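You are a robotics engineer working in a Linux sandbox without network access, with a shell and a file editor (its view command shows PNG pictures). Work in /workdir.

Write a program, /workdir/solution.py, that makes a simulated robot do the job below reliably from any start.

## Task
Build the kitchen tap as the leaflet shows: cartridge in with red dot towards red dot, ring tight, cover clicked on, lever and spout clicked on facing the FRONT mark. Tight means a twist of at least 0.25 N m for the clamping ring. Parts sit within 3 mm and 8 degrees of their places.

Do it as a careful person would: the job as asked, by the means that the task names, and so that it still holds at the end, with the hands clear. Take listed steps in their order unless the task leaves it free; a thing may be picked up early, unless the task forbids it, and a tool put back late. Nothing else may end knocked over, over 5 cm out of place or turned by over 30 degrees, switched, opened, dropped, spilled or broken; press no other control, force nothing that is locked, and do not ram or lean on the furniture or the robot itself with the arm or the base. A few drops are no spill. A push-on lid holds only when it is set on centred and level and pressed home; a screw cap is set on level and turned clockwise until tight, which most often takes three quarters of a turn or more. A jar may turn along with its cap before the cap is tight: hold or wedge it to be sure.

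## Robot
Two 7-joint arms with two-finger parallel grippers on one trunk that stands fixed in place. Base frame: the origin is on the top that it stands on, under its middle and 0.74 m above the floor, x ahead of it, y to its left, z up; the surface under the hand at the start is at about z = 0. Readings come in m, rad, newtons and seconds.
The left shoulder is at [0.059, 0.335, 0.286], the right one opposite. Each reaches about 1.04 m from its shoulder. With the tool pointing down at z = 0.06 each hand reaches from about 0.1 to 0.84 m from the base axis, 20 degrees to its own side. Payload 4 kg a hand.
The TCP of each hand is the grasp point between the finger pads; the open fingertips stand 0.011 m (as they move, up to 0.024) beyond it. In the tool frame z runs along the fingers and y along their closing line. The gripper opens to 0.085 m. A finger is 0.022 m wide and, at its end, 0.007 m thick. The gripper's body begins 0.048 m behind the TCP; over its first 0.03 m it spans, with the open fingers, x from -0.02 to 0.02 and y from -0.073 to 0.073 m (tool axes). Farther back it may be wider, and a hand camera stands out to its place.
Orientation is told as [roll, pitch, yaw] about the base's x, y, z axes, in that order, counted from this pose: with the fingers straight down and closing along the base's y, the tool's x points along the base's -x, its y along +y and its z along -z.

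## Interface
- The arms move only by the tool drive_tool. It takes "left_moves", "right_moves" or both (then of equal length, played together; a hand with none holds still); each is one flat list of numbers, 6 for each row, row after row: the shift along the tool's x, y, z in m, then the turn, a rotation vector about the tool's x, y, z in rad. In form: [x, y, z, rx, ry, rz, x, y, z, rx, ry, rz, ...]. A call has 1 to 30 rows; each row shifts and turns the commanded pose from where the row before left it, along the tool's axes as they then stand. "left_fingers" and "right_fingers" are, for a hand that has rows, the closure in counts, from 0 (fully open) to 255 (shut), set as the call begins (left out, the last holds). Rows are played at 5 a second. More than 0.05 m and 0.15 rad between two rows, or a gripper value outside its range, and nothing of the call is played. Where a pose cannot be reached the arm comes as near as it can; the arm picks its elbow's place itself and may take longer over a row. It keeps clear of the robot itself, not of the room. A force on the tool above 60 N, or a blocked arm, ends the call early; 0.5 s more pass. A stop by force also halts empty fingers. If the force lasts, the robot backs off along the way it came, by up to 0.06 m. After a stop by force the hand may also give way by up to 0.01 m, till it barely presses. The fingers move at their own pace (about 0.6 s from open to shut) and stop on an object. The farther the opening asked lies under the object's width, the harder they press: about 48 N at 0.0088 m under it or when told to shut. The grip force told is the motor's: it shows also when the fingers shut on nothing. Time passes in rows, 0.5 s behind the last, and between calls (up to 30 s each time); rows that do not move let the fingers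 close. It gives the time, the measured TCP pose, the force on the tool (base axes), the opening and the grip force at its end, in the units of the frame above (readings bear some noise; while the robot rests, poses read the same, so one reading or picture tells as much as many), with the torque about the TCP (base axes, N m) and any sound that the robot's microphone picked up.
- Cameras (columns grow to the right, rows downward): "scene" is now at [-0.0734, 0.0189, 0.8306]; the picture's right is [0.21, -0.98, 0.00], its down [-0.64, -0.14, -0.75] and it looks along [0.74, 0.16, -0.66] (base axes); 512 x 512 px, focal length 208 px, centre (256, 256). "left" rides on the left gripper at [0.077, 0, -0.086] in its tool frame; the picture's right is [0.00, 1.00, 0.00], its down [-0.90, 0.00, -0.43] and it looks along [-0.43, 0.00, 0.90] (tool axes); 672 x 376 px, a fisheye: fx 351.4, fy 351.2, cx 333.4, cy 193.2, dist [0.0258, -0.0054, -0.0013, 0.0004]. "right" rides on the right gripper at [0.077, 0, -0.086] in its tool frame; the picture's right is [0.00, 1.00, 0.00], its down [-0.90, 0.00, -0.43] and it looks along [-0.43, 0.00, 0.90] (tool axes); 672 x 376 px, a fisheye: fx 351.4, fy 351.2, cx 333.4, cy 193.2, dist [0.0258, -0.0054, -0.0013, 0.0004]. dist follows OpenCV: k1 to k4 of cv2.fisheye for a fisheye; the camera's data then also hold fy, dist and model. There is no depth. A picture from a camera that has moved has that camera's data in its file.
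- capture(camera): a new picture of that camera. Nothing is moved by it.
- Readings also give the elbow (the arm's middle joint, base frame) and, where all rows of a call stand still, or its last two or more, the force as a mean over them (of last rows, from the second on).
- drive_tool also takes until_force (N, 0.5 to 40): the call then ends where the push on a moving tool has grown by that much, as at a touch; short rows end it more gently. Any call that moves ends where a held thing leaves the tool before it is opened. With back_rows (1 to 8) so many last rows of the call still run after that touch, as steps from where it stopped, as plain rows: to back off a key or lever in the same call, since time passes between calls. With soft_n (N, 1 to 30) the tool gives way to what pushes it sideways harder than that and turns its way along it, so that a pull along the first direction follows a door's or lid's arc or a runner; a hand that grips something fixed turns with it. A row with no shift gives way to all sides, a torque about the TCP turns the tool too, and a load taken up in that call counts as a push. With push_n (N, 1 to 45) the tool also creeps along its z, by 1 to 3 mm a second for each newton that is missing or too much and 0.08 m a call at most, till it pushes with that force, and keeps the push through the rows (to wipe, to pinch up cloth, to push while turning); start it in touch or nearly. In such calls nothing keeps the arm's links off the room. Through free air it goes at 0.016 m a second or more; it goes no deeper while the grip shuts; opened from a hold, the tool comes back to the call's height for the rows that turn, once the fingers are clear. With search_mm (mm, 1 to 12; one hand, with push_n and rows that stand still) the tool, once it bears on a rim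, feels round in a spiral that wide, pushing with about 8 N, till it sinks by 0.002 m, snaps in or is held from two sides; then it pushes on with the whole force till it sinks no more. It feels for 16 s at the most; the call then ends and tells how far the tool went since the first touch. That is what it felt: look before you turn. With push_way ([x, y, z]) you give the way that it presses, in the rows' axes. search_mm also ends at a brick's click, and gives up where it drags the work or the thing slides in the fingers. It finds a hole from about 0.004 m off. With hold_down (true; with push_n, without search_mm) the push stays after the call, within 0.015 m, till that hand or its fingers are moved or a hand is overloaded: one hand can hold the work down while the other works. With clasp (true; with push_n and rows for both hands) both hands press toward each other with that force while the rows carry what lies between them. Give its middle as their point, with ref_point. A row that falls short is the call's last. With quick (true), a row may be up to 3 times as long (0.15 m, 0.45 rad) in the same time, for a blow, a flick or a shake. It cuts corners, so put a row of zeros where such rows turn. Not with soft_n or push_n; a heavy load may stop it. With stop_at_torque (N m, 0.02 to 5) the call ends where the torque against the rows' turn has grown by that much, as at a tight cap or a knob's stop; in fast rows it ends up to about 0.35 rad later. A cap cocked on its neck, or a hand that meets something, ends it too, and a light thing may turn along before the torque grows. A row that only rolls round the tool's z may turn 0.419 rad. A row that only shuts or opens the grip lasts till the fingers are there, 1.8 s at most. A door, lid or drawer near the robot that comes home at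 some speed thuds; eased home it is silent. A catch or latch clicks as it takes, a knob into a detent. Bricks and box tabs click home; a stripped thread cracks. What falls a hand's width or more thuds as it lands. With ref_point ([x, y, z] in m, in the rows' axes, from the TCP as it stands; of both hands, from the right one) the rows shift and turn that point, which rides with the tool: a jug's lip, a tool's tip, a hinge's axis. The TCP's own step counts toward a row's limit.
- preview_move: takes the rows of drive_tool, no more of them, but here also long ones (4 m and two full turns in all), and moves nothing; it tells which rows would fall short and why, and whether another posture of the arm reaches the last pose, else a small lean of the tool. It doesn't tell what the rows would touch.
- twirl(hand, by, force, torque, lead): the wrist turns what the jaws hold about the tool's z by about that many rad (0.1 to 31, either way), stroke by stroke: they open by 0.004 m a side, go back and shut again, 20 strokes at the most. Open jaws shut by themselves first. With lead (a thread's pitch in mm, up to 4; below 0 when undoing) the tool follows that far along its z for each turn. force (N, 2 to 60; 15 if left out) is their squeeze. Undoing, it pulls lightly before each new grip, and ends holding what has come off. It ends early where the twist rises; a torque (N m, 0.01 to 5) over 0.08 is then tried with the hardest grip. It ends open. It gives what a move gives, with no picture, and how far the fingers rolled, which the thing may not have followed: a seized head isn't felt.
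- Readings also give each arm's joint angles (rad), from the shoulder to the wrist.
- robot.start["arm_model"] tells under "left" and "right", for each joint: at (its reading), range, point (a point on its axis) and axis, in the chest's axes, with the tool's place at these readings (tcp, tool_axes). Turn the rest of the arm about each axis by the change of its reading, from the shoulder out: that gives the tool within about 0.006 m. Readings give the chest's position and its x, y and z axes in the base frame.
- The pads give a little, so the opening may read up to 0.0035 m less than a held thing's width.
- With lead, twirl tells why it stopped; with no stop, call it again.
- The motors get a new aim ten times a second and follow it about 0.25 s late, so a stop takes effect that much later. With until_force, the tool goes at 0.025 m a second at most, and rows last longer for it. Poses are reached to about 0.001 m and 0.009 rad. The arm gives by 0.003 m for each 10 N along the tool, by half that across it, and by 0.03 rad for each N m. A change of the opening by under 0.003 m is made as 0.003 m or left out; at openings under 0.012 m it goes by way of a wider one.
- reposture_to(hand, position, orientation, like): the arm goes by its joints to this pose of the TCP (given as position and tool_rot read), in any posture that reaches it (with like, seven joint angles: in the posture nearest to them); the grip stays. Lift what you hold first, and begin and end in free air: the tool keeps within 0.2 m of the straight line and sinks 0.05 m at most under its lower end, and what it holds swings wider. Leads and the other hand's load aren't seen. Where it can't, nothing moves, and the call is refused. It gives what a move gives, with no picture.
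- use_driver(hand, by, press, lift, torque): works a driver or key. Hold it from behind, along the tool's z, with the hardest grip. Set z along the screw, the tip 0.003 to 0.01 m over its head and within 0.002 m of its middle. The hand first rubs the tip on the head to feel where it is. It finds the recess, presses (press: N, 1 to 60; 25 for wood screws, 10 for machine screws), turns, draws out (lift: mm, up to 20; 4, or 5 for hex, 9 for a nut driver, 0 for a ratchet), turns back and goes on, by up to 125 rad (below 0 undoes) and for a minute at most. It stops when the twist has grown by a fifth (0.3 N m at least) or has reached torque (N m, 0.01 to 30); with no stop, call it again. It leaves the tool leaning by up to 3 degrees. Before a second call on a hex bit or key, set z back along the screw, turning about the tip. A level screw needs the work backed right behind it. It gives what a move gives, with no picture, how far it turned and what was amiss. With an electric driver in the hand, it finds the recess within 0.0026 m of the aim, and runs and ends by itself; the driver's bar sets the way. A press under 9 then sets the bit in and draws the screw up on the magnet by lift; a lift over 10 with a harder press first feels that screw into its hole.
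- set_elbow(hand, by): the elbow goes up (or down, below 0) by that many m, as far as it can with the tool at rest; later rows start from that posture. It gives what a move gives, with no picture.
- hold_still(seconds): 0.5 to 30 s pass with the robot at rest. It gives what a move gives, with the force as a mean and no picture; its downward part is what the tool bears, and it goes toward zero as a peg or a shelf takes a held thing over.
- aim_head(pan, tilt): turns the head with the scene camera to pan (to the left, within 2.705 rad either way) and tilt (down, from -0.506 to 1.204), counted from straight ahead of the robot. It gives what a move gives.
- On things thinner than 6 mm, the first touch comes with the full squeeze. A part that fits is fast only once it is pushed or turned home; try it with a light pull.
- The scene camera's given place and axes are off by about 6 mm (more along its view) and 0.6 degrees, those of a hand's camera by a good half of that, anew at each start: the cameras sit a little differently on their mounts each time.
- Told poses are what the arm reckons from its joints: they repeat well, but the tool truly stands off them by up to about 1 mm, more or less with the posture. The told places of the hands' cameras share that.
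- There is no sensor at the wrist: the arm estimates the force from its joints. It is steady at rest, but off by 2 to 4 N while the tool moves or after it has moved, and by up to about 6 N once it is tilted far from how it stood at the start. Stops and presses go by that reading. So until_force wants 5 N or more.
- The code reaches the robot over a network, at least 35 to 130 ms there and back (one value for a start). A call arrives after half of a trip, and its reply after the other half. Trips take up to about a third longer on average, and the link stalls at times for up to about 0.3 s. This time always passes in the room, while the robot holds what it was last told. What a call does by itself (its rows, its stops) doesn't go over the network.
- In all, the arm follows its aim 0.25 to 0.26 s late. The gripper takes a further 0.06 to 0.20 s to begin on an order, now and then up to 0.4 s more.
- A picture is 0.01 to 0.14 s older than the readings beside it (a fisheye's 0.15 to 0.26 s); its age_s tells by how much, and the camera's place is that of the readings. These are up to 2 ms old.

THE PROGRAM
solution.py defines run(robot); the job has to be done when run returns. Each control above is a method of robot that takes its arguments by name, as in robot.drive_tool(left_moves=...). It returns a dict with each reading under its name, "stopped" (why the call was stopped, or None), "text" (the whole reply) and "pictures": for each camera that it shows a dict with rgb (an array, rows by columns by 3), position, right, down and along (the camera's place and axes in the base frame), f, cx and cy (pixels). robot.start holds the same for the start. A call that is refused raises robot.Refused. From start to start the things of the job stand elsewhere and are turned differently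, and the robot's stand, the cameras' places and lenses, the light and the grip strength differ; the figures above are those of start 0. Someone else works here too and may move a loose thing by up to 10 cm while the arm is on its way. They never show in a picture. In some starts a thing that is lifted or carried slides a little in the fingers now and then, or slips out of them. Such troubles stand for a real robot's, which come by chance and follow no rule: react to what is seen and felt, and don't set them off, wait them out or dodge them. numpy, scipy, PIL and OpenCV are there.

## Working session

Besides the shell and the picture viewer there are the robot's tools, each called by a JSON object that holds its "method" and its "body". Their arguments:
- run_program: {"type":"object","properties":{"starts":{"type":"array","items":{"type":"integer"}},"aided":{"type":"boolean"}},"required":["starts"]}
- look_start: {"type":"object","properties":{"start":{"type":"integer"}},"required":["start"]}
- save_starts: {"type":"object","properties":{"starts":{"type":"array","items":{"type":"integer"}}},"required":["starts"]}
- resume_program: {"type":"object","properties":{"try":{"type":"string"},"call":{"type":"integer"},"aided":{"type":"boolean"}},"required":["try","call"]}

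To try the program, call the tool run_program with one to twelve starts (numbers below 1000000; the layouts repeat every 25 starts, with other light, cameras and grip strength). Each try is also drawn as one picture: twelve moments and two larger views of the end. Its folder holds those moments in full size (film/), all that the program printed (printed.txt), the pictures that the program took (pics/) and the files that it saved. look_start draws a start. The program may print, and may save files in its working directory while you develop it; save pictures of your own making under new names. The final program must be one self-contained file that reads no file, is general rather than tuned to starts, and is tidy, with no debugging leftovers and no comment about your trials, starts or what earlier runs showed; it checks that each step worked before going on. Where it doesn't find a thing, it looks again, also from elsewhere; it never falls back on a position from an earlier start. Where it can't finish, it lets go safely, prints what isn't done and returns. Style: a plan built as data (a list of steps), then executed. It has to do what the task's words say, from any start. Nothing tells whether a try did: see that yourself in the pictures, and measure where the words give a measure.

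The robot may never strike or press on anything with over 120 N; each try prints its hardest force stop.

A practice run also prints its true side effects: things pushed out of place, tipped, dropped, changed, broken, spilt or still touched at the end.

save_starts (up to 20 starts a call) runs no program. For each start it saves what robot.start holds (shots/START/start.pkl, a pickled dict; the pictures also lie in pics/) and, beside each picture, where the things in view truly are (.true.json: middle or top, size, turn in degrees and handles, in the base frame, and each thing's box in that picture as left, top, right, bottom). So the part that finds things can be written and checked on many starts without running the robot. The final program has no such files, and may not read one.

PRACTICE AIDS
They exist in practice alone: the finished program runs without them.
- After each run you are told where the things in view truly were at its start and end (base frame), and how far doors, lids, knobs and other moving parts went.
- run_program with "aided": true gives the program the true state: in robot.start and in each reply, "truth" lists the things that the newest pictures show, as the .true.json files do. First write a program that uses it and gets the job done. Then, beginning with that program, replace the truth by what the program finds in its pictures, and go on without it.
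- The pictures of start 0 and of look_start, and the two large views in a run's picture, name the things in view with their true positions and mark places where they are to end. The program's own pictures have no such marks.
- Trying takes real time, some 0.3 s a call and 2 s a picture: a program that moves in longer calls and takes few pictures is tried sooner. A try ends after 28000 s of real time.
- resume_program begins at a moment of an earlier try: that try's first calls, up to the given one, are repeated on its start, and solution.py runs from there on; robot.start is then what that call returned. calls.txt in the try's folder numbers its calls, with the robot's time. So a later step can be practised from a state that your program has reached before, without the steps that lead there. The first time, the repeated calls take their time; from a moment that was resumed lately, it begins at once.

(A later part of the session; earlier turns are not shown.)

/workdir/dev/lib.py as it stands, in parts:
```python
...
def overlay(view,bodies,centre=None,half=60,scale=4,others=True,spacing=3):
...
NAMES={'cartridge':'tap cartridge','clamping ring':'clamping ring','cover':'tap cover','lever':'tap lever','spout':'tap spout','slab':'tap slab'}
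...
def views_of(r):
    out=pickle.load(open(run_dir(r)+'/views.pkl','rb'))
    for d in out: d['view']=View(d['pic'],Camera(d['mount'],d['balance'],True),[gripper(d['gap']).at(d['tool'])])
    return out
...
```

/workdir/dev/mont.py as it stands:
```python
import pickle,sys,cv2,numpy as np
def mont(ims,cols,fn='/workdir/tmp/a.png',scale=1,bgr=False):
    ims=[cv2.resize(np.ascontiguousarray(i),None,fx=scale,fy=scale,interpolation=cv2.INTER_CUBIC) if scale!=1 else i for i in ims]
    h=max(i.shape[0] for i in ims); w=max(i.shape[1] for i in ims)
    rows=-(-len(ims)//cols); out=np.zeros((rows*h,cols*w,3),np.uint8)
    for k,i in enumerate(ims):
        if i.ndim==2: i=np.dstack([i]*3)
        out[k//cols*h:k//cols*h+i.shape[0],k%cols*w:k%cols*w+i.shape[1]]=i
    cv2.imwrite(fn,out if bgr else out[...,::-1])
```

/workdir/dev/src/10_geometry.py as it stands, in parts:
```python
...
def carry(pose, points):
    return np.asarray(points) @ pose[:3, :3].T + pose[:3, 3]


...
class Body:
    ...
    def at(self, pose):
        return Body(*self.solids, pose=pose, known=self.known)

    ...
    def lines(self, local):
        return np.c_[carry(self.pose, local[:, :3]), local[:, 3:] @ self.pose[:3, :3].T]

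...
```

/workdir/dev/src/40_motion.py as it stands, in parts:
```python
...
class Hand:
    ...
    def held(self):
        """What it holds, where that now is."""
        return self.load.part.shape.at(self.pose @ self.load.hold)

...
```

{"method": "run_program", "body": {"starts": [81,73,57,75,54,41], "aided": true}}

```text
start 81: the program ran to its end; ended at 1082 s after 530 calls; force stops 0; side effects: none; picture: runs/028_start81/film.png
truly, at the start (base frame, m): tap slab middle [0.441, 0.07, 0.047], turned 133.0 degrees; tap cartridge middle [0.224, -0.129, 0.035], turned -4.0 degrees; clamping ring middle [0.29, -0.131, 0.016], turned -164.0 degrees; tap cover middle [0.213, -0.09, 0.018], turned 47.0 degrees; tap lever middle [0.581, 0.231, 0.029], turned 52.0 degrees; tap spout middle [0.646, 0.295, 0.08], turned 52.0 degrees; tap leaflet middle [0.287, 0.284, 0.133], turned 45.0 degrees; spout parts board middle [0.622, 0.257, 0.018], turned 52.0 degrees; valve parts board middle [0.246, -0.123, 0.009], turned 47.0 degrees
truly, at the end (base frame, m): tap slab middle [0.441, 0.07, 0.047], turned 133.0 degrees; tap cover middle [0.391, 0.095, 0.095], turned 29.0 degrees; tap lever middle [0.42, 0.121, 0.121], turned 133.0 degrees; tap spout middle [0.505, 0.064, 0.116], turned 133.0 degrees; tap leaflet middle [0.287, 0.284, 0.133], turned 45.0 degrees
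[203s c70] turn over cartridge (235.2,-159.1,25.3) y-46.0 t73.2
Done: cartridge in, red dot towards red dot
Done: clamping ring tight
Done: cover clicked on
Done: lever clicked on, facing FRONT
Done: spout clicked in, facing FRONT
[1082s c529] cpu 173s

start 73: the program ran to its end; ended at 1287 s after 482 calls; force stops 0; side effects: none; picture: runs/028_start73/film.png
truly, at the start (base frame, m): tap slab middle [0.483, -0.023, 0.047], turned -52.0 degrees; tap cartridge middle [0.341, -0.293, 0.026], turned 57.0 degrees; clamping ring middle [0.337, -0.174, 0.016], turned 54.0 degrees; tap cover middle [0.231, -0.148, 0.018], turned 54.0 degrees; tap lever middle [0.61, 0.195, 0.029], turned 43.0 degrees; tap spout middle [0.684, 0.248, 0.08], turned 43.0 degrees; tap leaflet middle [0.242, 0.17, 0.133], turned 42.0 degrees; spout parts board middle [0.654, 0.214, 0.018], turned 43.0 degrees; valve parts board middle [0.267, -0.175, 0.009], turned 54.0 degrees
truly, at the end (base frame, m): tap slab middle [0.483, -0.023, 0.047], turned -52.0 degrees; tap cartridge middle [0.531, -0.051, 0.088], turned -51.0 degrees; tap cover middle [0.531, -0.051, 0.095], turned 92.0 degrees; tap lever middle [0.6, 0.125, 0.021], turned 162.0 degrees; tap spout middle [0.684, 0.248, 0.08], turned 43.0 degrees
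[206s c70] turn over cartridge (313.6,-275.4,25.4) y162.2 t90.4
Done: cartridge in, red dot towards red dot
Done: clamping ring tight
Done: cover clicked on
Setback: the lever slipped out of the fingers
[853s c415]
[898s c431] turn over lever (612.0,162.4,32.1) y-31.7 t179.2
Setback: the lever lies where it can't be taken
[898s c431]
[942s c437] turn over lever (612.1,162.4,32.3) y-123.4 t179.5
Setback: the lever lies where it can't be taken
[942s c437]
[988s c443] turn over lever (612.1,162.4,32.1) y-74.0 t179.2
Setback: the lever lies where it can't be taken
[988s c443]
[1032s c449] turn over lever (611.9,162.4,32.1) y-78.8 t179.0
Setback: the lever lies where it can't be taken
[1032s c449]
[1076s c455] turn over lever (612.0,162.4,32.1) y-62.4 t179.7
Setback: the lever lies where it can't be taken
[1076s c455]
[1120s c461] turn over lever (611.9,162.3,32.3) y27.3 t179.6
Setback: the lever lies where it can't be taken
[1120s c461]
[1166s c467] turn over lever (611.9,162.3,32.1) y-76.7 t179.4
Setback: the lever lies where it can't be taken
[1166s c467]
[1208s c473] turn over lever (611.8,162.5,32.1) y-87.9 t179.2
Setback: the lever lies where it can't be taken
[1208s c473]
[1252s c479] turn over lever (611.8,162.3,32.2) y-80.1 t179.2
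Setback: the lever lies where it can't be taken
NOT done: lever clicked on, facing FRONT
NOT done: spout clicked in, facing FRONT
[1286s c482] cpu 412s

start 57: the program ran to its end; ended at 1062 s after 522 calls; force stops 0; side effects: none; picture: runs/028_start57/film.png
truly, at the start (base frame, m): tap slab middle [0.419, 0.071, 0.047], turned -133.0 degrees; tap cartridge middle [0.268, -0.178, 0.052], turned 47.0 degrees; clamping ring middle [0.325, -0.117, 0.016], turned 47.0 degrees; tap cover middle [0.223, -0.08, 0.018], turned 47.0 degrees; tap lever middle [0.558, 0.193, 0.015], turned 64.0 degrees; tap spout middle [0.629, 0.269, 0.08], turned 45.0 degrees; tap leaflet middle [0.27, 0.272, 0.133], turned 40.0 degrees; valve parts board middle [0.256, -0.11, 0.009], turned 47.0 degrees; spout parts board middle [0.601, 0.233, 0.018], turned 45.0 degrees
truly, at the end (base frame, m): tap slab middle [0.419, 0.071, 0.047], turned -133.0 degrees; tap cover middle [0.398, 0.019, 0.095], turned 4.0 degrees; tap lever middle [0.37, 0.046, 0.121], turned -133.0 degrees; tap spout middle [0.421, 0.136, 0.116], turned -134.0 degrees; tap leaflet middle [0.27, 0.272, 0.133], turned 40.0 degrees
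Done: cartridge in, red dot towards red dot
Done: clamping ring tight
Done: cover clicked on
[700s c345] turn over lever (522.2,210.5,12.8) y64.1 t10.9
Done: lever clicked on, facing FRONT
Done: spout clicked in, facing FRONT
[1062s c522] cpu 176s

start 75: the program ran to its end; ended at 1062 s after 514 calls; force stops 0; side effects: none; picture: runs/028_start75/film.png
truly, at the start (base frame, m): tap slab middle [0.54, 0.008, 0.047], turned 6.0 degrees; tap cartridge middle [0.568, -0.271, 0.052], turned 80.0 degrees; clamping ring middle [0.586, -0.174, 0.016], turned -144.0 degrees; tap cover middle [0.477, -0.212, 0.018], turned 80.0 degrees; tap lever middle [0.496, 0.161, 0.011], turned 26.0 degrees; tap spout middle [0.505, 0.335, 0.08], turned 90.0 degrees; spout parts board middle [0.51, 0.29, 0.018], turned 90.0 degrees; valve parts board middle [0.521, -0.22, 0.009], turned 80.0 degrees; tap leaflet middle [0.249, -0.058, 0.133], turned 88.0 degrees
truly, at the end (base frame, m): tap slab middle [0.54, 0.009, 0.047], turned 6.0 degrees; tap cover middle [0.59, 0.034, 0.095], turned 86.0 degrees; tap lever middle [0.594, -0.004, 0.121], turned 7.0 degrees; tap spout middle [0.498, -0.038, 0.116], turned 8.0 degrees
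Done: cartridge in, red dot towards red dot
Done: clamping ring tight
Done: cover clicked on
Done: lever clicked on, facing FRONT
Done: spout clicked in, facing FRONT
[1062s c514] cpu 166s

start 54: the program ran to its end; ended at 1712 s after 645 calls; force stops 0; side effects: none; picture: runs/028_start54/film.png
truly, at the start (base frame, m): tap slab middle [0.5, -0.008, 0.047], turned 64.0 degrees; tap cartridge middle [0.285, -0.215, 0.052], turned -58.0 degrees; clamping ring middle [0.355, -0.171, 0.016], turned -137.0 degrees; tap cover middle [0.256, -0.125, 0.018], turned 33.0 degrees; tap lever middle [0.593, 0.178, 0.029], turned 45.0 degrees; tap spout middle [0.665, 0.233, 0.08], turned 45.0 degrees; tap leaflet middle [0.272, 0.192, 0.133], turned 45.0 degrees; valve parts board middle [0.28, -0.163, 0.009], turned 33.0 degrees; spout parts board middle [0.636, 0.198, 0.018], turned 45.0 degrees
truly, at the end (base frame, m): tap slab middle [0.5, -0.008, 0.047], turned 64.0 degrees; tap cover middle [0.505, 0.048, 0.095], turned 11.0 degrees; tap lever middle [0.54, 0.031, 0.121], turned 64.0 degrees; tap spout middle [0.502, -0.06, 0.057], turned 64.0 degrees
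Done: cartridge in, red dot towards red dot
Done: clamping ring tight
Done: cover clicked on
Done: lever clicked on, facing FRONT
Setback: the spout is nowhere to be seen
[1467s c587]
Setback: the spout is nowhere to be seen
NOT done: spout clicked in, facing FRONT
[1712s c645] cpu 360s

start 41: the program ran to its end; ended at 920 s after 459 calls; force stops 0; side effects: mixtap cover is still touched; picture: runs/028_start41/film.png
truly, at the start (base frame, m): tap slab middle [0.507, -0.007, 0.047], turned 94.0 degrees; tap cartridge middle [0.518, -0.305, 0.052], turned 95.0 degrees; clamping ring middle [0.511, -0.221, 0.016], turned 95.0 degrees; tap cover middle [0.415, -0.271, 0.018], turned 95.0 degrees; tap lever middle [0.44, 0.199, 0.029], turned 85.0 degrees; tap spout middle [0.46, 0.288, 0.08], turned 85.0 degrees; valve parts board middle [0.46, -0.267, 0.009], turned 95.0 degrees; spout parts board middle [0.46, 0.243, 0.018], turned 85.0 degrees; tap leaflet middle [0.192, 0.003, 0.133], turned 89.0 degrees
truly, at the end (base frame, m): tap slab middle [0.507, -0.007, 0.047], turned 95.0 degrees; tap cartridge middle [0.483, 0.043, 0.087], turned 93.0 degrees; clamping ring middle [0.483, 0.044, 0.093], turned 92.0 degrees; tap cover middle [0.467, 0.038, 0.474], turned 130.0 degrees; tap lever middle [0.44, 0.199, 0.029], turned 85.0 degrees; tap spout middle [0.46, 0.288, 0.08], turned 85.0 degrees
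Setback: the cartridge slipped out of the fingers
[230s c86]
Done: cartridge in, red dot towards red dot
Done: clamping ring tight
Setback: the cover does not enter
[879s c421]
Setback: there is no place to set the cover down
[882s c423]
Setback: there is no place to set the cover down
[884s c425]
Setback: there is no place to set the cover down
[886s c427]
Setback: there is no place to set the cover down
[889s c429]
Setback: there is no place to set the cover down
[891s c431]
Setback: there is no place to set the cover down
[893s c433]
Setback: there is no place to set the cover down
[896s c435]
Setback: there is no place to set the cover down
[898s c437]
Setback: there is no place to set the cover down
Setback: there is no place to set the cover down
[902s c441]
Setback: there is no place to set the cover down
[904s c443]
Setback: there is no place to set the cover down
[906s c445]
Setback: there is no place to set the cover down
[908s c447]
Setback: there is no place to set the cover down
[910s c449]
Setback: there is no place to set the cover down
[912s c451]
Setback: there is no place to set the cover down
[914s c453]
Setback: there is no place to set the cover down
[916s c455]
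Setback: there is no place to set the cover down
[918s c457]
Setback: there is no place to set the cover down
NOT done: cover clicked on
NOT done: lever clicked on, facing FRONT
NOT done: spout clicked in, facing FRONT
[920s c459] cpu 153s
```

```bash
cd /workdir; grep -A32 "took spout" runs/028_start54/log.txt | cut -c1-200; echo; grep -A60 "took cover" runs/028_start41/log.txt | cut -c1-200
```

```text
[914s c434] took spout left gap 20.8 lean 3 hover-fit [-0.7 -0.2 -0.1 0.1 -0.0 0.1] 12 holds
[937s c440] hold [0.1 -0.3 0.0 0.0 0.0 0.0] support 0.20
[946s c444] side view True
[946s c444] remeasured [-2.5 -0.0 4.5 0.2 16.8 -1.1]
[946s c444]   seat [-0.4 -1.3 -0.4 0.0 0.0 0.3] h 58.8
[965s c455] hold [0.3 0.0 -0.0 -0.0 0.1 0.0] support 0.30
[965s c455]   seat [0.1 0.2 -0.3 0.1 -0.1 -0.1] h 27.5
[977s c464]   ! drive_tool stopped in row 10 (left hand): the force on the tool changed by as much as was asked; the commanded pose now l []
[997s c466]   ! drive_tool stopped in row 5 (left hand): it sank and bears again, or is held from two sides; the commanded pose is now th []
[997s c466]   bear 10 search_mm [-0.5 -0.2 -0.5] [0.6 1.6 -4.8 0.1 -0.6 0.7]
[998s c467]   bear 2 [-0.6  0.   0.9] [0.7 1.1 -4.8 -0.1 -0.6 0.7]
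[1000s c469] hold [0.8 -0.2 -0.0 0.1 0.0 -0.2] support 0.23
[1000s c469] entered spout [0.2 2.0 -5.1 -0.1 -0.4 0.8] [-0.2 -0.2  1.6]
[1002s c470]   bear 12 soft_n [3.1 0.  8.7] [-0.1 -1.8 -6.1 -0.5 0.4 1.0]
[1004s c471]   bear 20 soft_n [-0.8  1.6  6.4] [-0.3 -3.5 -19.1 -0.4 0.9 1.1]
[1007s c472]   bear 27 soft_n [-1.2  3.2 23.7] [-0.4 -4.7 -19.3 -1.1 1.0 1.3]
[1009s c473]   bear 33 soft_n [-0.3  1.7 29. ] [-0.3 -5.3 -19.4 -1.5 1.1 1.4]
[1011s c474]   bear 39 soft_n [-0.5  2.6 36.8] [-0.2 -6.2 -20.3 -1.9 1.1 1.4]
[1013s c475]   bear 45 soft_n [-0.3  1.  38.7] [-0.3 -7.0 -27.6 -2.2 1.4 1.5]
[1015s c476]   bear 45 soft_n [ 0.8  1.9 39.7] [-0.3 -6.9 -35.5 -2.0 1.6 1.4]
[1017s c477]   bear 1 [11.4 -7.7 -1.6] [1.1 -5.7 -36.0 -1.4 1.7 1.4]
[1036s c486] cand spout 8.0s
[1065s c495] cand spout 11.5s
[1106s c504] cand spout 9.1s
[1150s c514] cand valve parts board 5.2s 0.51 (275.1,-174.6,-0.8) y34.1 t0.4 0.25 (232.5,-112.1,-1.6) y-145.4 t0.2
[1150s c514] cand spout 10.1s
[1200s c521] cand spout 7.8s 0.18 (561.6,-63.6,28.4) y-153.7 t4.4
[1224s c527] cand spout 8.0s
[1261s c538] cand spout 11.0s
[1302s c547] cand spout 11.4s 0.18 (411.1,-12.8,55.4) y159.1 t95.2
[1327s c553] cand spout 8.1s
[1356s c562] cand spout 11.5s
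[1400s c572] cand spout 11.7s

[662s c317] took cover right gap 51.5 lean 0 hover-fit [0.2 0.1 0.3 -0.3 0.1 -0.0] 12 holds
[671s c323] hold [-0.2 0.1 -8.1 -0.0 0.1 -0.0] support 0.47
[694s c329] side view True
[694s c329] remeasured [0.3 -0.0 -2.4 -0.1 1.6 0.0]
[694s c329]   seat [-0.6 -0.1 -0.2 0.0 -0.0 -0.0] h 70.7
[712s c340] hold [0.9 0.0 -0.2 0.0 -0.5 0.0] support 0.52
[712s c340]   seat [-0.3 -0.1 0.2 -0.0 -0.0 0.0] h 17.8
[723s c349]   ! drive_tool stopped in row 6 (right hand): the force on the tool changed by as much as was asked; the commanded pose now l []
[727s c351]   ! drive_tool stopped in row 5 (right hand): it sank and bears again, or is held from two sides; the commanded pose is now t []
[727s c351]   bear 10 search_mm [ 1.2 -1.5  1.4] [1.0 0.2 6.8 -0.2 0.1 -0.3]
[729s c352]   bear 2 [ 1.4 -1.4  1. ] [1.1 0.2 6.8 -0.2 0.1 -0.3]
[730s c354] hold [-0.2 -0.2 0.4 -0.0 -0.0 -0.0] support 0.65
[733s c357] hold [0.0 -0.1 0.2 0.0 -0.1 -0.0] support 0.66
[754s c361] side view True
[754s c361] remeasured [-0.1 -0.0 0.2 0.0 -0.2 -0.0]
[754s c361]   seat [-0.2 0.3 -0.3 0.0 -0.1 0.0] h 21.3
[770s c372] hold [-0.1 -0.0 0.0 0.0 -0.0 -0.0] support 0.66
[770s c372]   seat [0.1 -0.0 -0.0 -0.0 -0.0 -0.1] h 17.8
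[799s c383]   bear 10 search_mm [ 2.2 -0.4  8.7] [0.8 0.6 6.0 -1.2 0.4 -4.4]
[801s c384]   bear 2 [4.3 1.9 0.6] [0.8 0.5 6.0 -1.3 0.4 -4.5]
[802s c386] hold [0.0 0.1 -0.3 0.0 -0.1 0.0] support 0.70
[805s c389] hold [0.1 0.2 0.2 0.0 0.1 0.0] support 0.68
[830s c395] side view True
[830s c395] remeasured [-0.1 0.1 0.1 0.0 0.0 0.1]
[830s c395]   seat [-0.0 -0.1 0.1 -0.0 -0.0 0.0] h 20.8
[846s c406] hold [0.1 -0.5 0.0 -0.0 -0.0 -0.0] support 0.68
[846s c406]   seat [0.2 0.1 -0.0 0.0 -0.0 0.0] h 17.7
[875s c417]   bear 10 search_mm [ 9.3 -0.7  6.6] [0.7 0.7 6.0 -1.1 0.3 0.2]
[876s c418]   bear 2 [11.5  2.3  0.3] [1.0 0.6 6.1 -1.1 0.2 -0.4]
[878s c420] hold [0.2 0.1 -0.0 0.0 -0.0 0.0] support 0.67
[879s c421] SETBACK the cover does not enter
[880s c422]   bear 1 [ 4.6 -2.1  1.3] [2.5 7.0 21.0 -0.4 0.4 -0.1]
[882s c423] SETBACK there is no place to set the cover down
[883s c424]   bear 1 [ 0.2 -1.2  0.7] [3.8 8.8 61.3 -0.4 0.4 -0.1]
[884s c425] SETBACK there is no place to set the cover down
[885s c426]   bear 1 [1.  0.  1.6] [4.3 8.6 102.6 -0.4 0.4 -0.1]
[886s c427] SETBACK there is no place to set the cover down
[888s c428]   bear 1 [ 1.1 -0.2 -0.6] [4.1 8.3 141.4 -0.4 0.4 -0.2]
[889s c429] SETBACK there is no place to set the cover down
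[890s c430]   bear 1 [2.  0.  0.9] [4.2 8.4 181.3 -0.4 0.4 -0.2]
[891s c431] SETBACK there is no place to set the cover down
[892s c432]   bear 1 [ 1.3 -0.9  0.8] [3.8 9.1 221.2 -0.4 0.4 -0.2]
[893s c433] SETBACK there is no place to set the cover down
[894s c434]   bear 1 [0.4 0.4 0.2] [3.5 9.3 261.9 -0.4 0.4 -0.2]
[896s c435] SETBACK there is no place to set the cover down
[897s c436]   bear 1 [ 1.9  1.  -0.3] [3.3 9.0 301.3 -0.4 0.4 -0.2]
[898s c437] SETBACK there is no place to set the cover down
[899s c438]   bear 1 [ 1.9 -0.2  2.1] [2.9 8.8 334.1 -0.4 0.4 -0.2]
[901s c440]   bear 1 [ 0.  -0.6  1.8] [2.5 9.2 343.1 -1.2 -0.6 -0.1]
[902s c441] SETBACK there is no place to set the cover down
[903s c442]   bear 1 [ 0.4 -0.8  1.4] [2.2 9.5 345.2 -1.2 -0.6 -0.1]
[904s c443] SETBACK there is no place to set the cover down
[905s c444]   bear 1 [ 0.9 -0.5  1.6] [1.3 10.6 348.5 -1.7 -1.0 -0.1]
[906s c445] SETBACK there is no place to set the cover down
[907s c446]   bear 1 [0.7 1.  1.9] [1.2 11.2 351.0 -1.7 -1.0 -0.1]
[908s c447] SETBACK there is no place to set the cover down
[909s c448]   bear 1 [-0.1 -0.4  2.1] [0.6 11.6 353.7 -2.3 -1.0 -0.1]
[910s c449] SETBACK there is no place to set the cover down
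[911s c450]   bear 1 [-0.8 -0.5  2.6] [0.4 12.0 356.2 -2.2 -1.4 -0.1]
[912s c451] SETBACK there is no place to set the cover down
[913s c452]   bear 1 [-0.5 -0.6  1.5] [-0.8 12.9 358.8 -2.2 -1.4 -0.1]
```

```bash
cd /workdir; cat > tmp/v.py <<'E'
exec(open('/workdir/dev/lib.py').read())
ims=[]
for r,lo,hi,p in (('028_start54',434,484,spout),('028_start41',317,361,cover)):
  V=views_of(r); n=0
  for d in V:
    if d['load']: held=p.shape.at(d['tool']@d['load'][1])
    if lo<=d['call']<=hi:
        x=d['truth'][NAMES[p.name]]
        print(r,d['call'],d['side'],d['by'],'believed',carry(held.pose,(0,-.062,.074) if p is spout else (0,0,.009))*1e3,'true',np.array(x['centre'])*1e3,x['yaw'],x['tilt'],f"gap {d['gap']*1e3:.1f}")
        if n<6: ims.append(overlay(d['view'],[held],scale=1)[:,110:560]); n+=1
mont(ims,3)
E
python tmp/v.py
```

```text
028_start54 434 left g/take believed [664.35 232.86  79.92] true [664. 233.  80.] 45.0 3 gap 20.8
028_start54 440 left g/aim believed [517.41 -70.12 175.49] true [509. -66. 149.] 64.0 26 gap 20.8
028_start54 443 right <genexpr>/view_from believed [517.41 -70.12 175.49] true [509. -66. 149.] 64.0 26 gap 85.0
028_start54 455 left g/aim believed [518.2  -70.38 141.93] true [518. -71. 136.] 63.0 10 gap 20.8
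028_start54 469 left g/insert believed [517.87 -69.74 109.88] true [509. -65.  82.] 64.0 33 gap 20.8
028_start54 483 left views/view_from believed [517.87 -69.74 109.88] true [502. -60.  57.] 64.0 50 gap 84.8
028_start41 317 right g/take believed [ 414.3  -271.57   18.05] true [ 415. -271.   18.] 95.0 0 gap 51.5
028_start41 323 right g/aim believed [482.56  43.16 155.35] true [483.  44. 165.] 129.0 1 gap 51.2
028_start41 327 left <genexpr>/view_from believed [482.56  43.16 155.35] true [483.  44. 165.] 129.0 1 gap 85.0
028_start41 340 right g/aim believed [482.3   42.06 112.81] true [482.  43. 112.] 130.0 2 gap 51.2
028_start41 354 right g/insert believed [482.68  43.14 102.  ] true [483.  43. 101.] 130.0 0 gap 51.2
028_start41 357 right g/aim believed [482.42  42.81 116.52] true [483.  43. 116.] 130.0 0 gap 51.2
028_start41 360 left <genexpr>/view_from believed [482.42  42.81 116.52] true [483.  43. 116.] 130.0 0 gap 85.0
```

View /workdir/tmp/a.png

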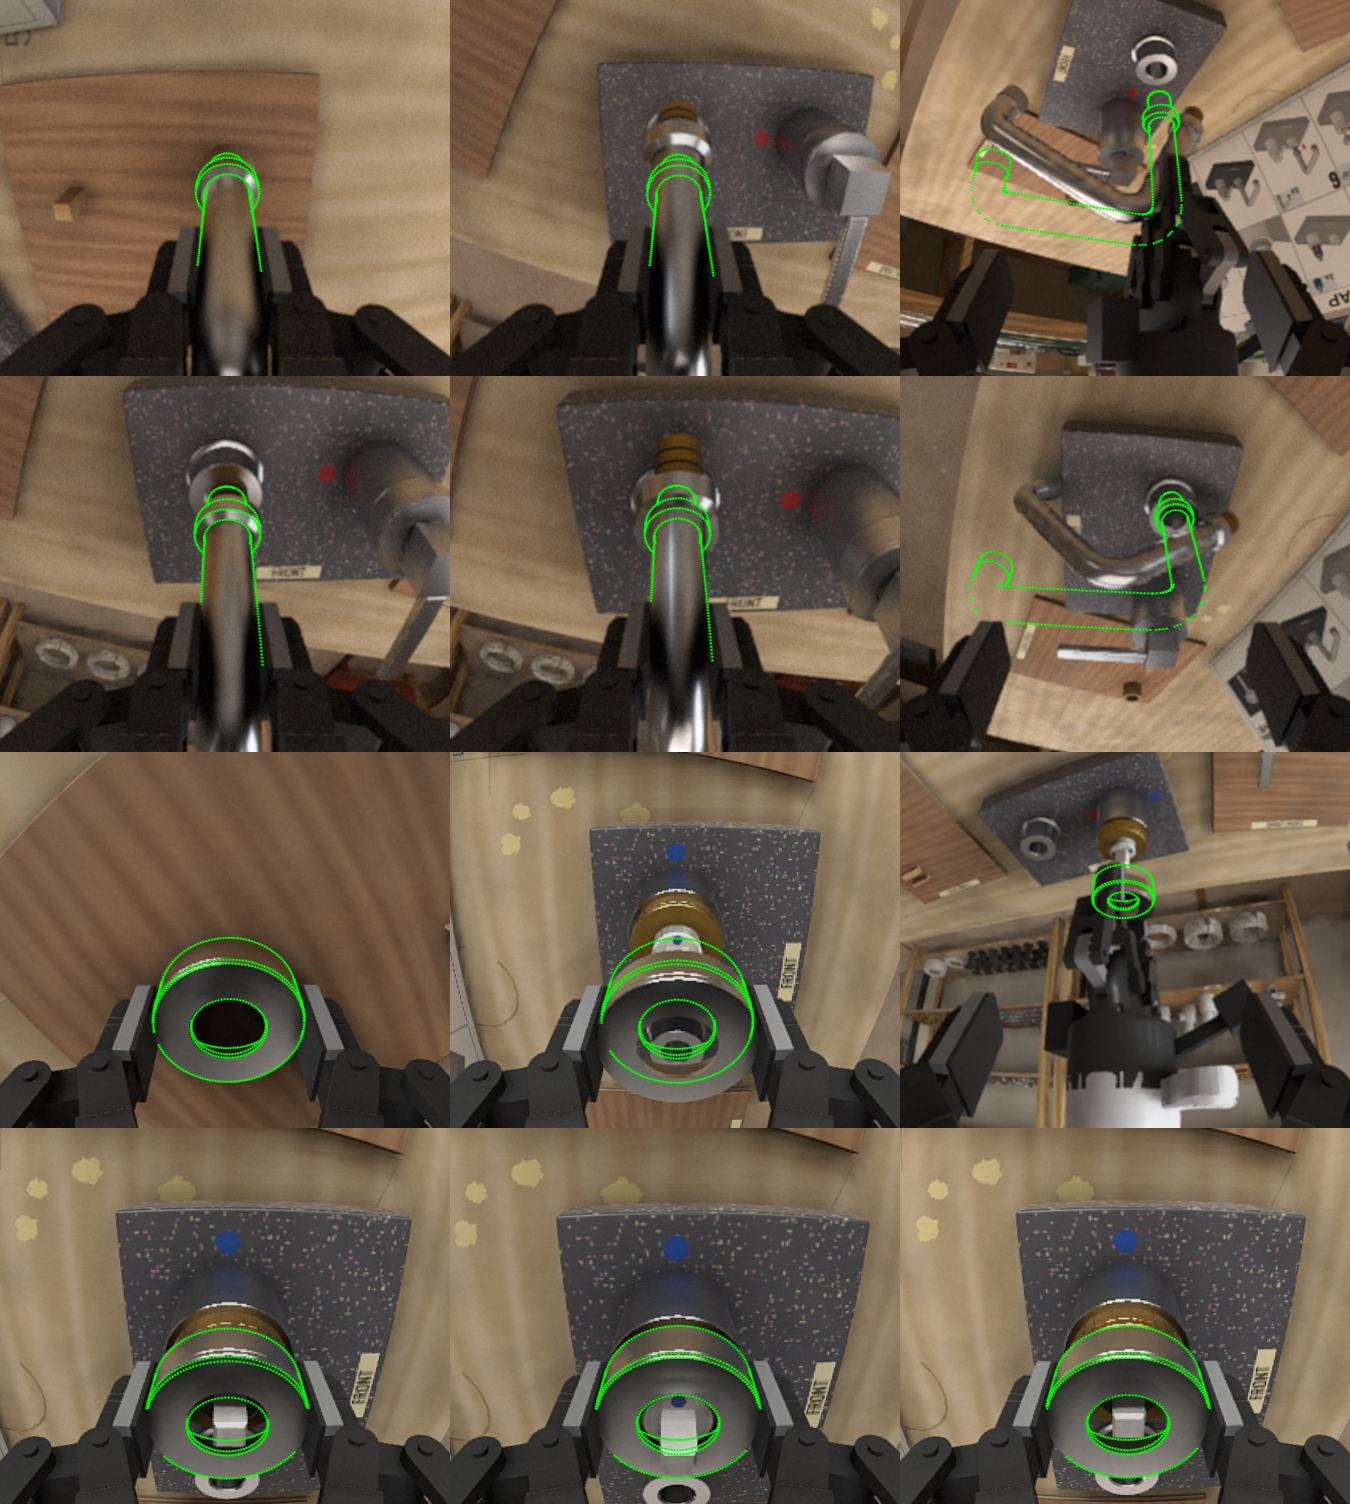

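```bash
cd /workdir; cat > dev/stats.py <<'E'
import re,glob,sys
for f in sorted(sum([glob.glob(f'/workdir/runs/{p}*/log.txt') for p in sys.argv[1:]],[])):
    part='';ev=[];snap=[];last=None;lines=open(f).read().splitlines()
    for i,l in enumerate(lines):
        m=re.search(r'took (\w+)',l)
        if m: part=m.group(1)[:3]; ev.append(part)
        m=re.search(r'\] (hold|remeasured) \[(.*?)\]',l)
        if m:
            v=[float(x) for x in m.group(2).split()]
            if max(map(abs,v[:3]))>1.2 or abs(v[4])>1.5: ev[-1]+=f'({m.group(1)[0]} x{v[0]} z{v[2]} r{v[4]})'
        if 'slipped' in l: ev[-1]+='(DROP)'
        elif 'SETBACK' in l and ev and not ev[-1].endswith('!'): ev[-1]+='!'
        if 'search_mm' in l: ev[-1]+='s'
        if 'snap' in l: snap.append(part+re.search(r'bear (\d+)',lines[i+1]).group(1) if 'bear' in lines[i+1] else part+'?')
    print(f.split('/')[-2],' '.join(ev),'| snaps',*snap)
E
python dev/stats.py 021 022 027 028; for s in 81 57 75; do grep -A22 "took spout" runs/028_start$s/log.txt | cut -c1-150; done; grep -A14 "took lever" runs/028_start73/log.txt | cut -c1-170;  grep -B1 -A12 "took clamping" runs/028_start81/log.txt | cut -c1-170; grep "roll" runs/028_start81/log.txt
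```

```text
021_start26  | snaps
021_start27  | snaps
021_start30 cars cla(h x1.6 z-0.1 r-0.9) cov lev(h x-1.3 z0.7 r-3.8)sss!(h x0.1 z0.1 r1.6) lev spo(h x11.4 z0.7 r-11.0)(h x1.4 z0.6 r1.2)s(h x2.5 z0.1 r-3.9)s(h x0.8 z6.3 r4.7)s! | snaps cov20 lev27
021_start34  | snaps
022_start51 car cla covs lev(h x-0.9 z1.3 r0.0)(r x-2.5 z0.6 r6.5) spo!(h x0.6 z8.4 r0.2)! | snaps cov20 lev33
022_start52 cars cla! cla cov lev spo! spo! spo! spo! spo! spo! spo! spo! spo! spo | snaps cov20 lev39
022_start55 cars cla(DROP) cla(h x-0.6 z3.0 r0.0)! cla cov lev(h x1.3 z0.1 r-0.0) spo(h x0.9 z7.1 r0.1)! spo(h x2.8 z0.0 r0.2)! | snaps cov20 lev20
022_start59 cars cla cov lev spo! spo! spo! spo! spo! spo! spo! spo! spo! spo | snaps cov27 lev27
027_start52 spo | snaps spo39
028_start41 car(DROP) cars cla cov(h x-0.2 z-8.1 r0.1)(r x0.3 z-2.4 r1.6)sss! | snaps
028_start54 cars cla cov lev(h x0.1 z2.2 r-0.0)(r x-2.8 z0.0 r7.4) spo(r x-2.5 z4.5 r16.8)s! | snaps cov20 lev33
028_start57 cars cla cov lev lev(r x-0.2 z1.9 r-2.2) spo(r x-4.5 z1.6 r5.5) | snaps cov20 lev27 spo27
028_start73 car car(h x1.4 z3.3 r0.2)s cla(h x0.2 z-3.3 r-0.1)(r x-0.1 z1.0 r-2.2) cov(h x-0.0 z-5.9 r0.0) lev(DROP)! | snaps cov12
028_start75 cars cla cov lev spo(h x1.6 z0.1 r0.1)(r x-2.9 z0.6 r2.6)s(r x-6.0 z-0.7 r15.1) | snaps cov27 lev27 spo39
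028_start81 car(h x-2.2 z2.6 r-0.0) cars cla cov lev(h x-1.4 z0.1 r0.1) spo(h x0.4 z10.8 r0.1)(r x-5.9 z-10.0 r9.4) | snaps cov20 lev33 spo39
[977s c479] took spout left gap 20.8 lean 3 hover-fit [-0.5 0.6 -0.1 0.2 -0.2 0.2] 4 holds
[992s c483] hold [0.4 0.3 10.8 -0.1 0.1 -0.0] support 0.29
[1005s c487] side view True
[1005s c487] remeasured [-5.9 -0.2 -10.0 0.3 9.4 0.8]
[1005s c487]   seat [-0.1 -0.3 0.3 -0.0 0.0 0.2] h 60.3
[1022s c498] hold [0.0 0.1 0.0 -0.1 -0.0 0.1] support 0.55
[1022s c498]   seat [0.2 -0.3 -0.1 -0.1 0.0 -0.0] h 27.9
[1037s c509]   bear 2 [-0.2 -1.4 -0.8] [-0.1 -0.2 1.5 0.1 0.3 -0.3]
[1038s c511] hold [-0.0 -0.5 0.0 0.0 0.0 0.0] support 0.48
[1038s c511] entered spout [-0.6 -0.4 1.5 -0.0 0.3 -0.3] [-0.3 -1.3 -0.8]
[1041s c512]   bear 12 soft_n [-2.3 -0.9  9. ] [-0.9 -0.5 0.9 -0.4 0.0 -0.3]
[1043s c513]   bear 20 soft_n [-3.3  0.5 19.5] [-1.1 -0.5 0.8 -0.5 0.1 -0.4]
[1045s c514]   bear 27 soft_n [-3.2  1.1 25.7] [-1.2 -0.6 0.8 -0.7 0.3 -0.3]
[1047s c515]   bear 33 soft_n [-3.1  1.1 30.5] [-1.2 -0.3 0.6 -0.8 0.4 -0.3]
[1049s c516]   ! drive_tool None ['heard: snap']
[1049s c516]   bear 39 soft_n [-2.  -0.3 37.1] [-0.8 -0.7 -0.1 -0.9 0.4 -0.2]
[1051s c517]   bear 1 [ 5.3 -9.2 -2.3] [-0.5 -0.7 -0.1 -0.8 0.3 -0.3]
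[1067s c526] cand spout 7.3s 0.41 (459.9,23.7,39.2) y132.3 t0.5 0.22 (485.0,49.9,14.0) y134.1 t3.7
[1067s c526] seen spout [0.1 -1.1 -2.0 -0.5 0.2 -0.3]
[961s c474] took spout left gap 20.7 lean 3 hover-fit [-0.2 -0.0 0.0 0.0 -0.1 0.0] 12 holds
[971s c478] hold [1.2 -0.3 0.0 0.1 0.1 0.0] support 0.31
[993s c482] side view True
[993s c482] remeasured [-4.5 -0.5 1.6 -0.0 5.5 -0.5]
[993s c482]   seat [0.9 -0.3 -0.7 -0.1 -0.0 0.0] h 59.3
[1010s c493] hold [0.2 -0.1 0.0 -0.1 0.0 0.1] support 0.51
[1010s c493]   seat [0.1 -0.1 -0.4 -0.1 -0.1 -0.0] h 27.8
[1023s c504]   bear 2 [0.  0.2 0.3] [-0.3 -0.3 1.0 -0.1 -0.2 -0.1]
[1024s c506] hold [-0.0 -0.2 0.0 -0.1 0.1 0.0] support 0.48
[1024s c506] entered spout [-0.4 -0.3 0.9 -0.0 -0.2 -0.1] [-0.1  0.2  0.4]
[1027s c507]   bear 12 soft_n [-0.9  0.5 10.2] [-0.6 -0.2 0.8 -0.4 -0.2 -0.1]
[1029s c508]   bear 20 soft_n [-2.6  1.6 17.8] [-0.3 -0.1 0.7 -0.4 -0.2 -0.1]
[1031s c509]   ! drive_tool None ['heard: snap']
[1031s c509]   bear 27 soft_n [-1.1  1.4 23.6] [-0.6 -0.4 -0.2 -0.4 0.1 -0.1]
[1033s c510]   bear 1 [ 5.2 -4.7 -2.4] [-0.7 -0.3 -0.2 -0.4 0.2 -0.1]
[1049s c519] cand spout 6.7s 0.45 (465.4,93.2,42.1) y-133.7 t0.1
[1049s c519] seen spout [-0.3 -0.2 -0.1 0.0 0.3 -0.8]
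[834s c422] took spout left gap 20.9 lean 3 hover-fit [-0.1 0.1 -0.1 -0.0 0.1 -0.0] 8 holds
[852s c426] hold [-1.2 0.6 0.0 -0.0 -0.0 -0.0] support 0.44
[876s c432] side view True
[876s c432] remeasured [1.2 0.5 -0.9 0.3 -0.6 -0.4]
[876s c432]   seat [-0.0 -0.2 -0.1 0.0 -0.0 0.1] h 60.9
[893s c443] hold [1.6 0.1 0.1 0.2 0.1 0.0] support 0.43
[915s c449] side view True
[915s c449] remeasured [-2.9 -0.2 0.6 0.0 2.6 0.4]
[915s c449]   seat [-0.0 0.2 -0.0 -0.0 0.0 0.1] h 27.7
[931s c458]   ! drive_tool stopped in row 7 (left hand): the force on the tool changed by as much as was asked; the commanded pose now li []
[950s c460]   bear 10 search_mm [ 2.  -0.8  5.2] [1.4 -1.5 21.2 -0.4 -1.2 1.6]
[951s c461]   bear 2 [ 1.2 -0.9  2.3] [-2.9 -0.5 21.6 -0.4 -0.4 0.5]
[953s c463] hold [0.2 0.4 0.0 0.1 0.0 -0.0] support 0.23
[956s c466] hold [0.1 0.2 0.0 0.1 0.0 -0.0] support 0.23
[977s c472] side view True
[977s c472] remeasured [-6.0 -0.3 -0.7 -0.0 15.1 -0.1]
[977s c472]   seat [0.0 -0.1 -0.0 -0.0 -0.0 -0.0] h 32.8
[994s c483] hold [0.7 0.1 0.0 -0.0 0.0 0.0] support 0.43
[994s c483]   seat [-0.1 -0.3 -0.2 0.1 -0.0 -0.1] h 26.4
[1009s c494]   bear 2 [-1.5  2.3  0.3] [-0.1 -0.4 2.4 0.1 -0.2 0.1]
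[1010s c496] hold [0.1 -0.2 0.0 0.1 0.0 -0.1] support 0.41
[1010s c496] entered spout [-0.4 -0.2 2.4 0.1 -0.0 0.2] [-1.4  2.2  0.4]
[1013s c497]   bear 12 soft_n [-2.6  3.7  8.7] [-0.2 -0.5 2.2 -0.0 -0.0 0.2]
[849s c413] took lever left gap 26.0 lean 1 hover-fit [-0.2 -0.1 -0.2 0.3 0.0 0.3] 4 holds
[853s c415]   ! reposture_to stopped (left hand): the held thing left the tool; the commanded pose is now the measured one []
[853s c415] SETBACK the lever slipped out of the fingers
[873s c425] cand lever 11.0s 0.49 (612.2,162.6,31.2) y-62.1 t179.3 0.27 (622.3,159.3,18.0) y68.4 t93.2
[898s c431] cand lever 7.6s 0.47 (612.0,162.4,32.1) y-31.7 t179.2 0.23 (604.9,144.5,5.6) y-21.2 t18.1
[898s c431] SETBACK the lever lies where it can't be taken
[942s c437] cand lever 7.7s 0.48 (612.1,162.4,32.3) y-123.4 t179.5 0.20 (587.7,139.9,24.6) y-32.6 t101.4
[942s c437] SETBACK the lever lies where it can't be taken
[988s c443] cand lever 7.4s 0.49 (612.1,162.4,32.1) y-74.0 t179.2 0.23 (605.0,144.6,6.1) y-20.2 t17.0
[988s c443] SETBACK the lever lies where it can't be taken
[1032s c449] cand lever 7.4s 0.50 (611.9,162.4,32.1) y-78.8 t179.0 0.19 (587.7,140.8,24.2) y-30.2 t101.1
[1032s c449] SETBACK the lever lies where it can't be taken
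[1076s c455] cand lever 7.4s 0.46 (612.0,162.4,32.1) y-62.4 t179.7 0.24 (605.7,144.3,6.2) y-19.9 t16.3
[1076s c455] SETBACK the lever lies where it can't be taken
[1120s c461] cand lever 7.7s 0.46 (611.9,162.3,32.3) y27.3 t179.6 0.23 (605.0,145.2,6.1) y-21.1 t19.6
[439s c182] cand clamping ring 2.4s 0.58 (290.7,-130.7,9.7) y-0.0 t0.5
[460s c198] took clamping ring right gap 45.6 lean 0 hover-fit [0.4 -0.2 -0.2 0.1 0.0 0.0] 12 holds
[470s c204] hold [0.1 0.3 0.1 -0.0 -0.0 -0.0] support 0.54
[470s c204]   seat [-0.8 0.4 -0.2 0.1 -0.1 0.1] h 59.9
[482s c215] hold [-0.1 -0.2 0.1 0.0 0.1 0.0] support 0.60
[482s c215]   seat [0.1 -0.0 0.1 0.0 -0.0 0.0] h 16.2
[494s c226]   bear 2 [0.  0.6 2.2] [-0.2 0.0 5.3 0.3 0.0 -0.1]
[496s c228] hold [0.0 -0.0 0.1 -0.0 0.1 0.0] support 0.58
[496s c228] entered clamping ring [-0.1 -0.0 5.2 0.2 0.0 -0.1] [0.  0.9 2.1]
[498s c229]   bear 6 soft_n [-0.5 -0.2  5.5] [-0.1 -0.0 5.2 0.2 0.0 -0.1]
[500s c230]   bear 1 [ 0.5  0.8 -0.2] [-0.1 -0.0 5.2 0.2 0.0 -0.1]
[502s c232]   roll [ 0.56  0.83 -0.65  1.41  0.53  1.09 -0.04] -> [ 0.38  1.04 -1.15  1.41  0.96  1.31  1.13]
[522s c242]   roll [ 0.81  0.74 -0.17  1.44  0.13  0.98 -1.11] -> [ 0.42  0.95 -0.98  1.42  0.81  1.2   0.92]
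[541s c252]   roll [ 0.88  0.73 -0.04  1.44  0.04  0.98 -1.31] -> [ 0.42  0.96 -0.98  1.41  0.81  1.21  0.85]
[502s c232]   roll [ 0.56  0.83 -0.65  1.41  0.53  1.09 -0.04] -> [ 0.38  1.04 -1.15  1.41  0.96  1.31  1.13]
[522s c242]   roll [ 0.81  0.74 -0.17  1.44  0.13  0.98 -1.11] -> [ 0.42  0.95 -0.98  1.42  0.81  1.2   0.92]
[541s c252]   roll [ 0.88  0.73 -0.04  1.44  0.04  0.98 -1.31] -> [ 0.42  0.96 -0.98  1.41  0.81  1.21  0.85]
[560s c262]   roll [ 0.89  0.73 -0.03  1.44  0.02  0.98 -1.37] -> [ 0.44  0.93 -0.92  1.42  0.77  1.18  0.87]
[580s c272]   roll [ 0.9   0.72 -0.    1.44 -0.    0.97 -1.35] -> [ 0.45  0.91 -0.89  1.43  0.74  1.15  0.86]
[600s c282]   roll [ 0.91  0.72  0.01  1.45 -0.01  0.97 -1.38] -> [ 0.37  1.03 -1.14  1.42  0.95  1.29  0.71]
[620s c292]   roll [ 0.85  0.73 -0.11  1.44  0.09  0.98 -1.49] -> [ 0.35  1.09 -1.24  1.41  1.03  1.36  0.76]
```

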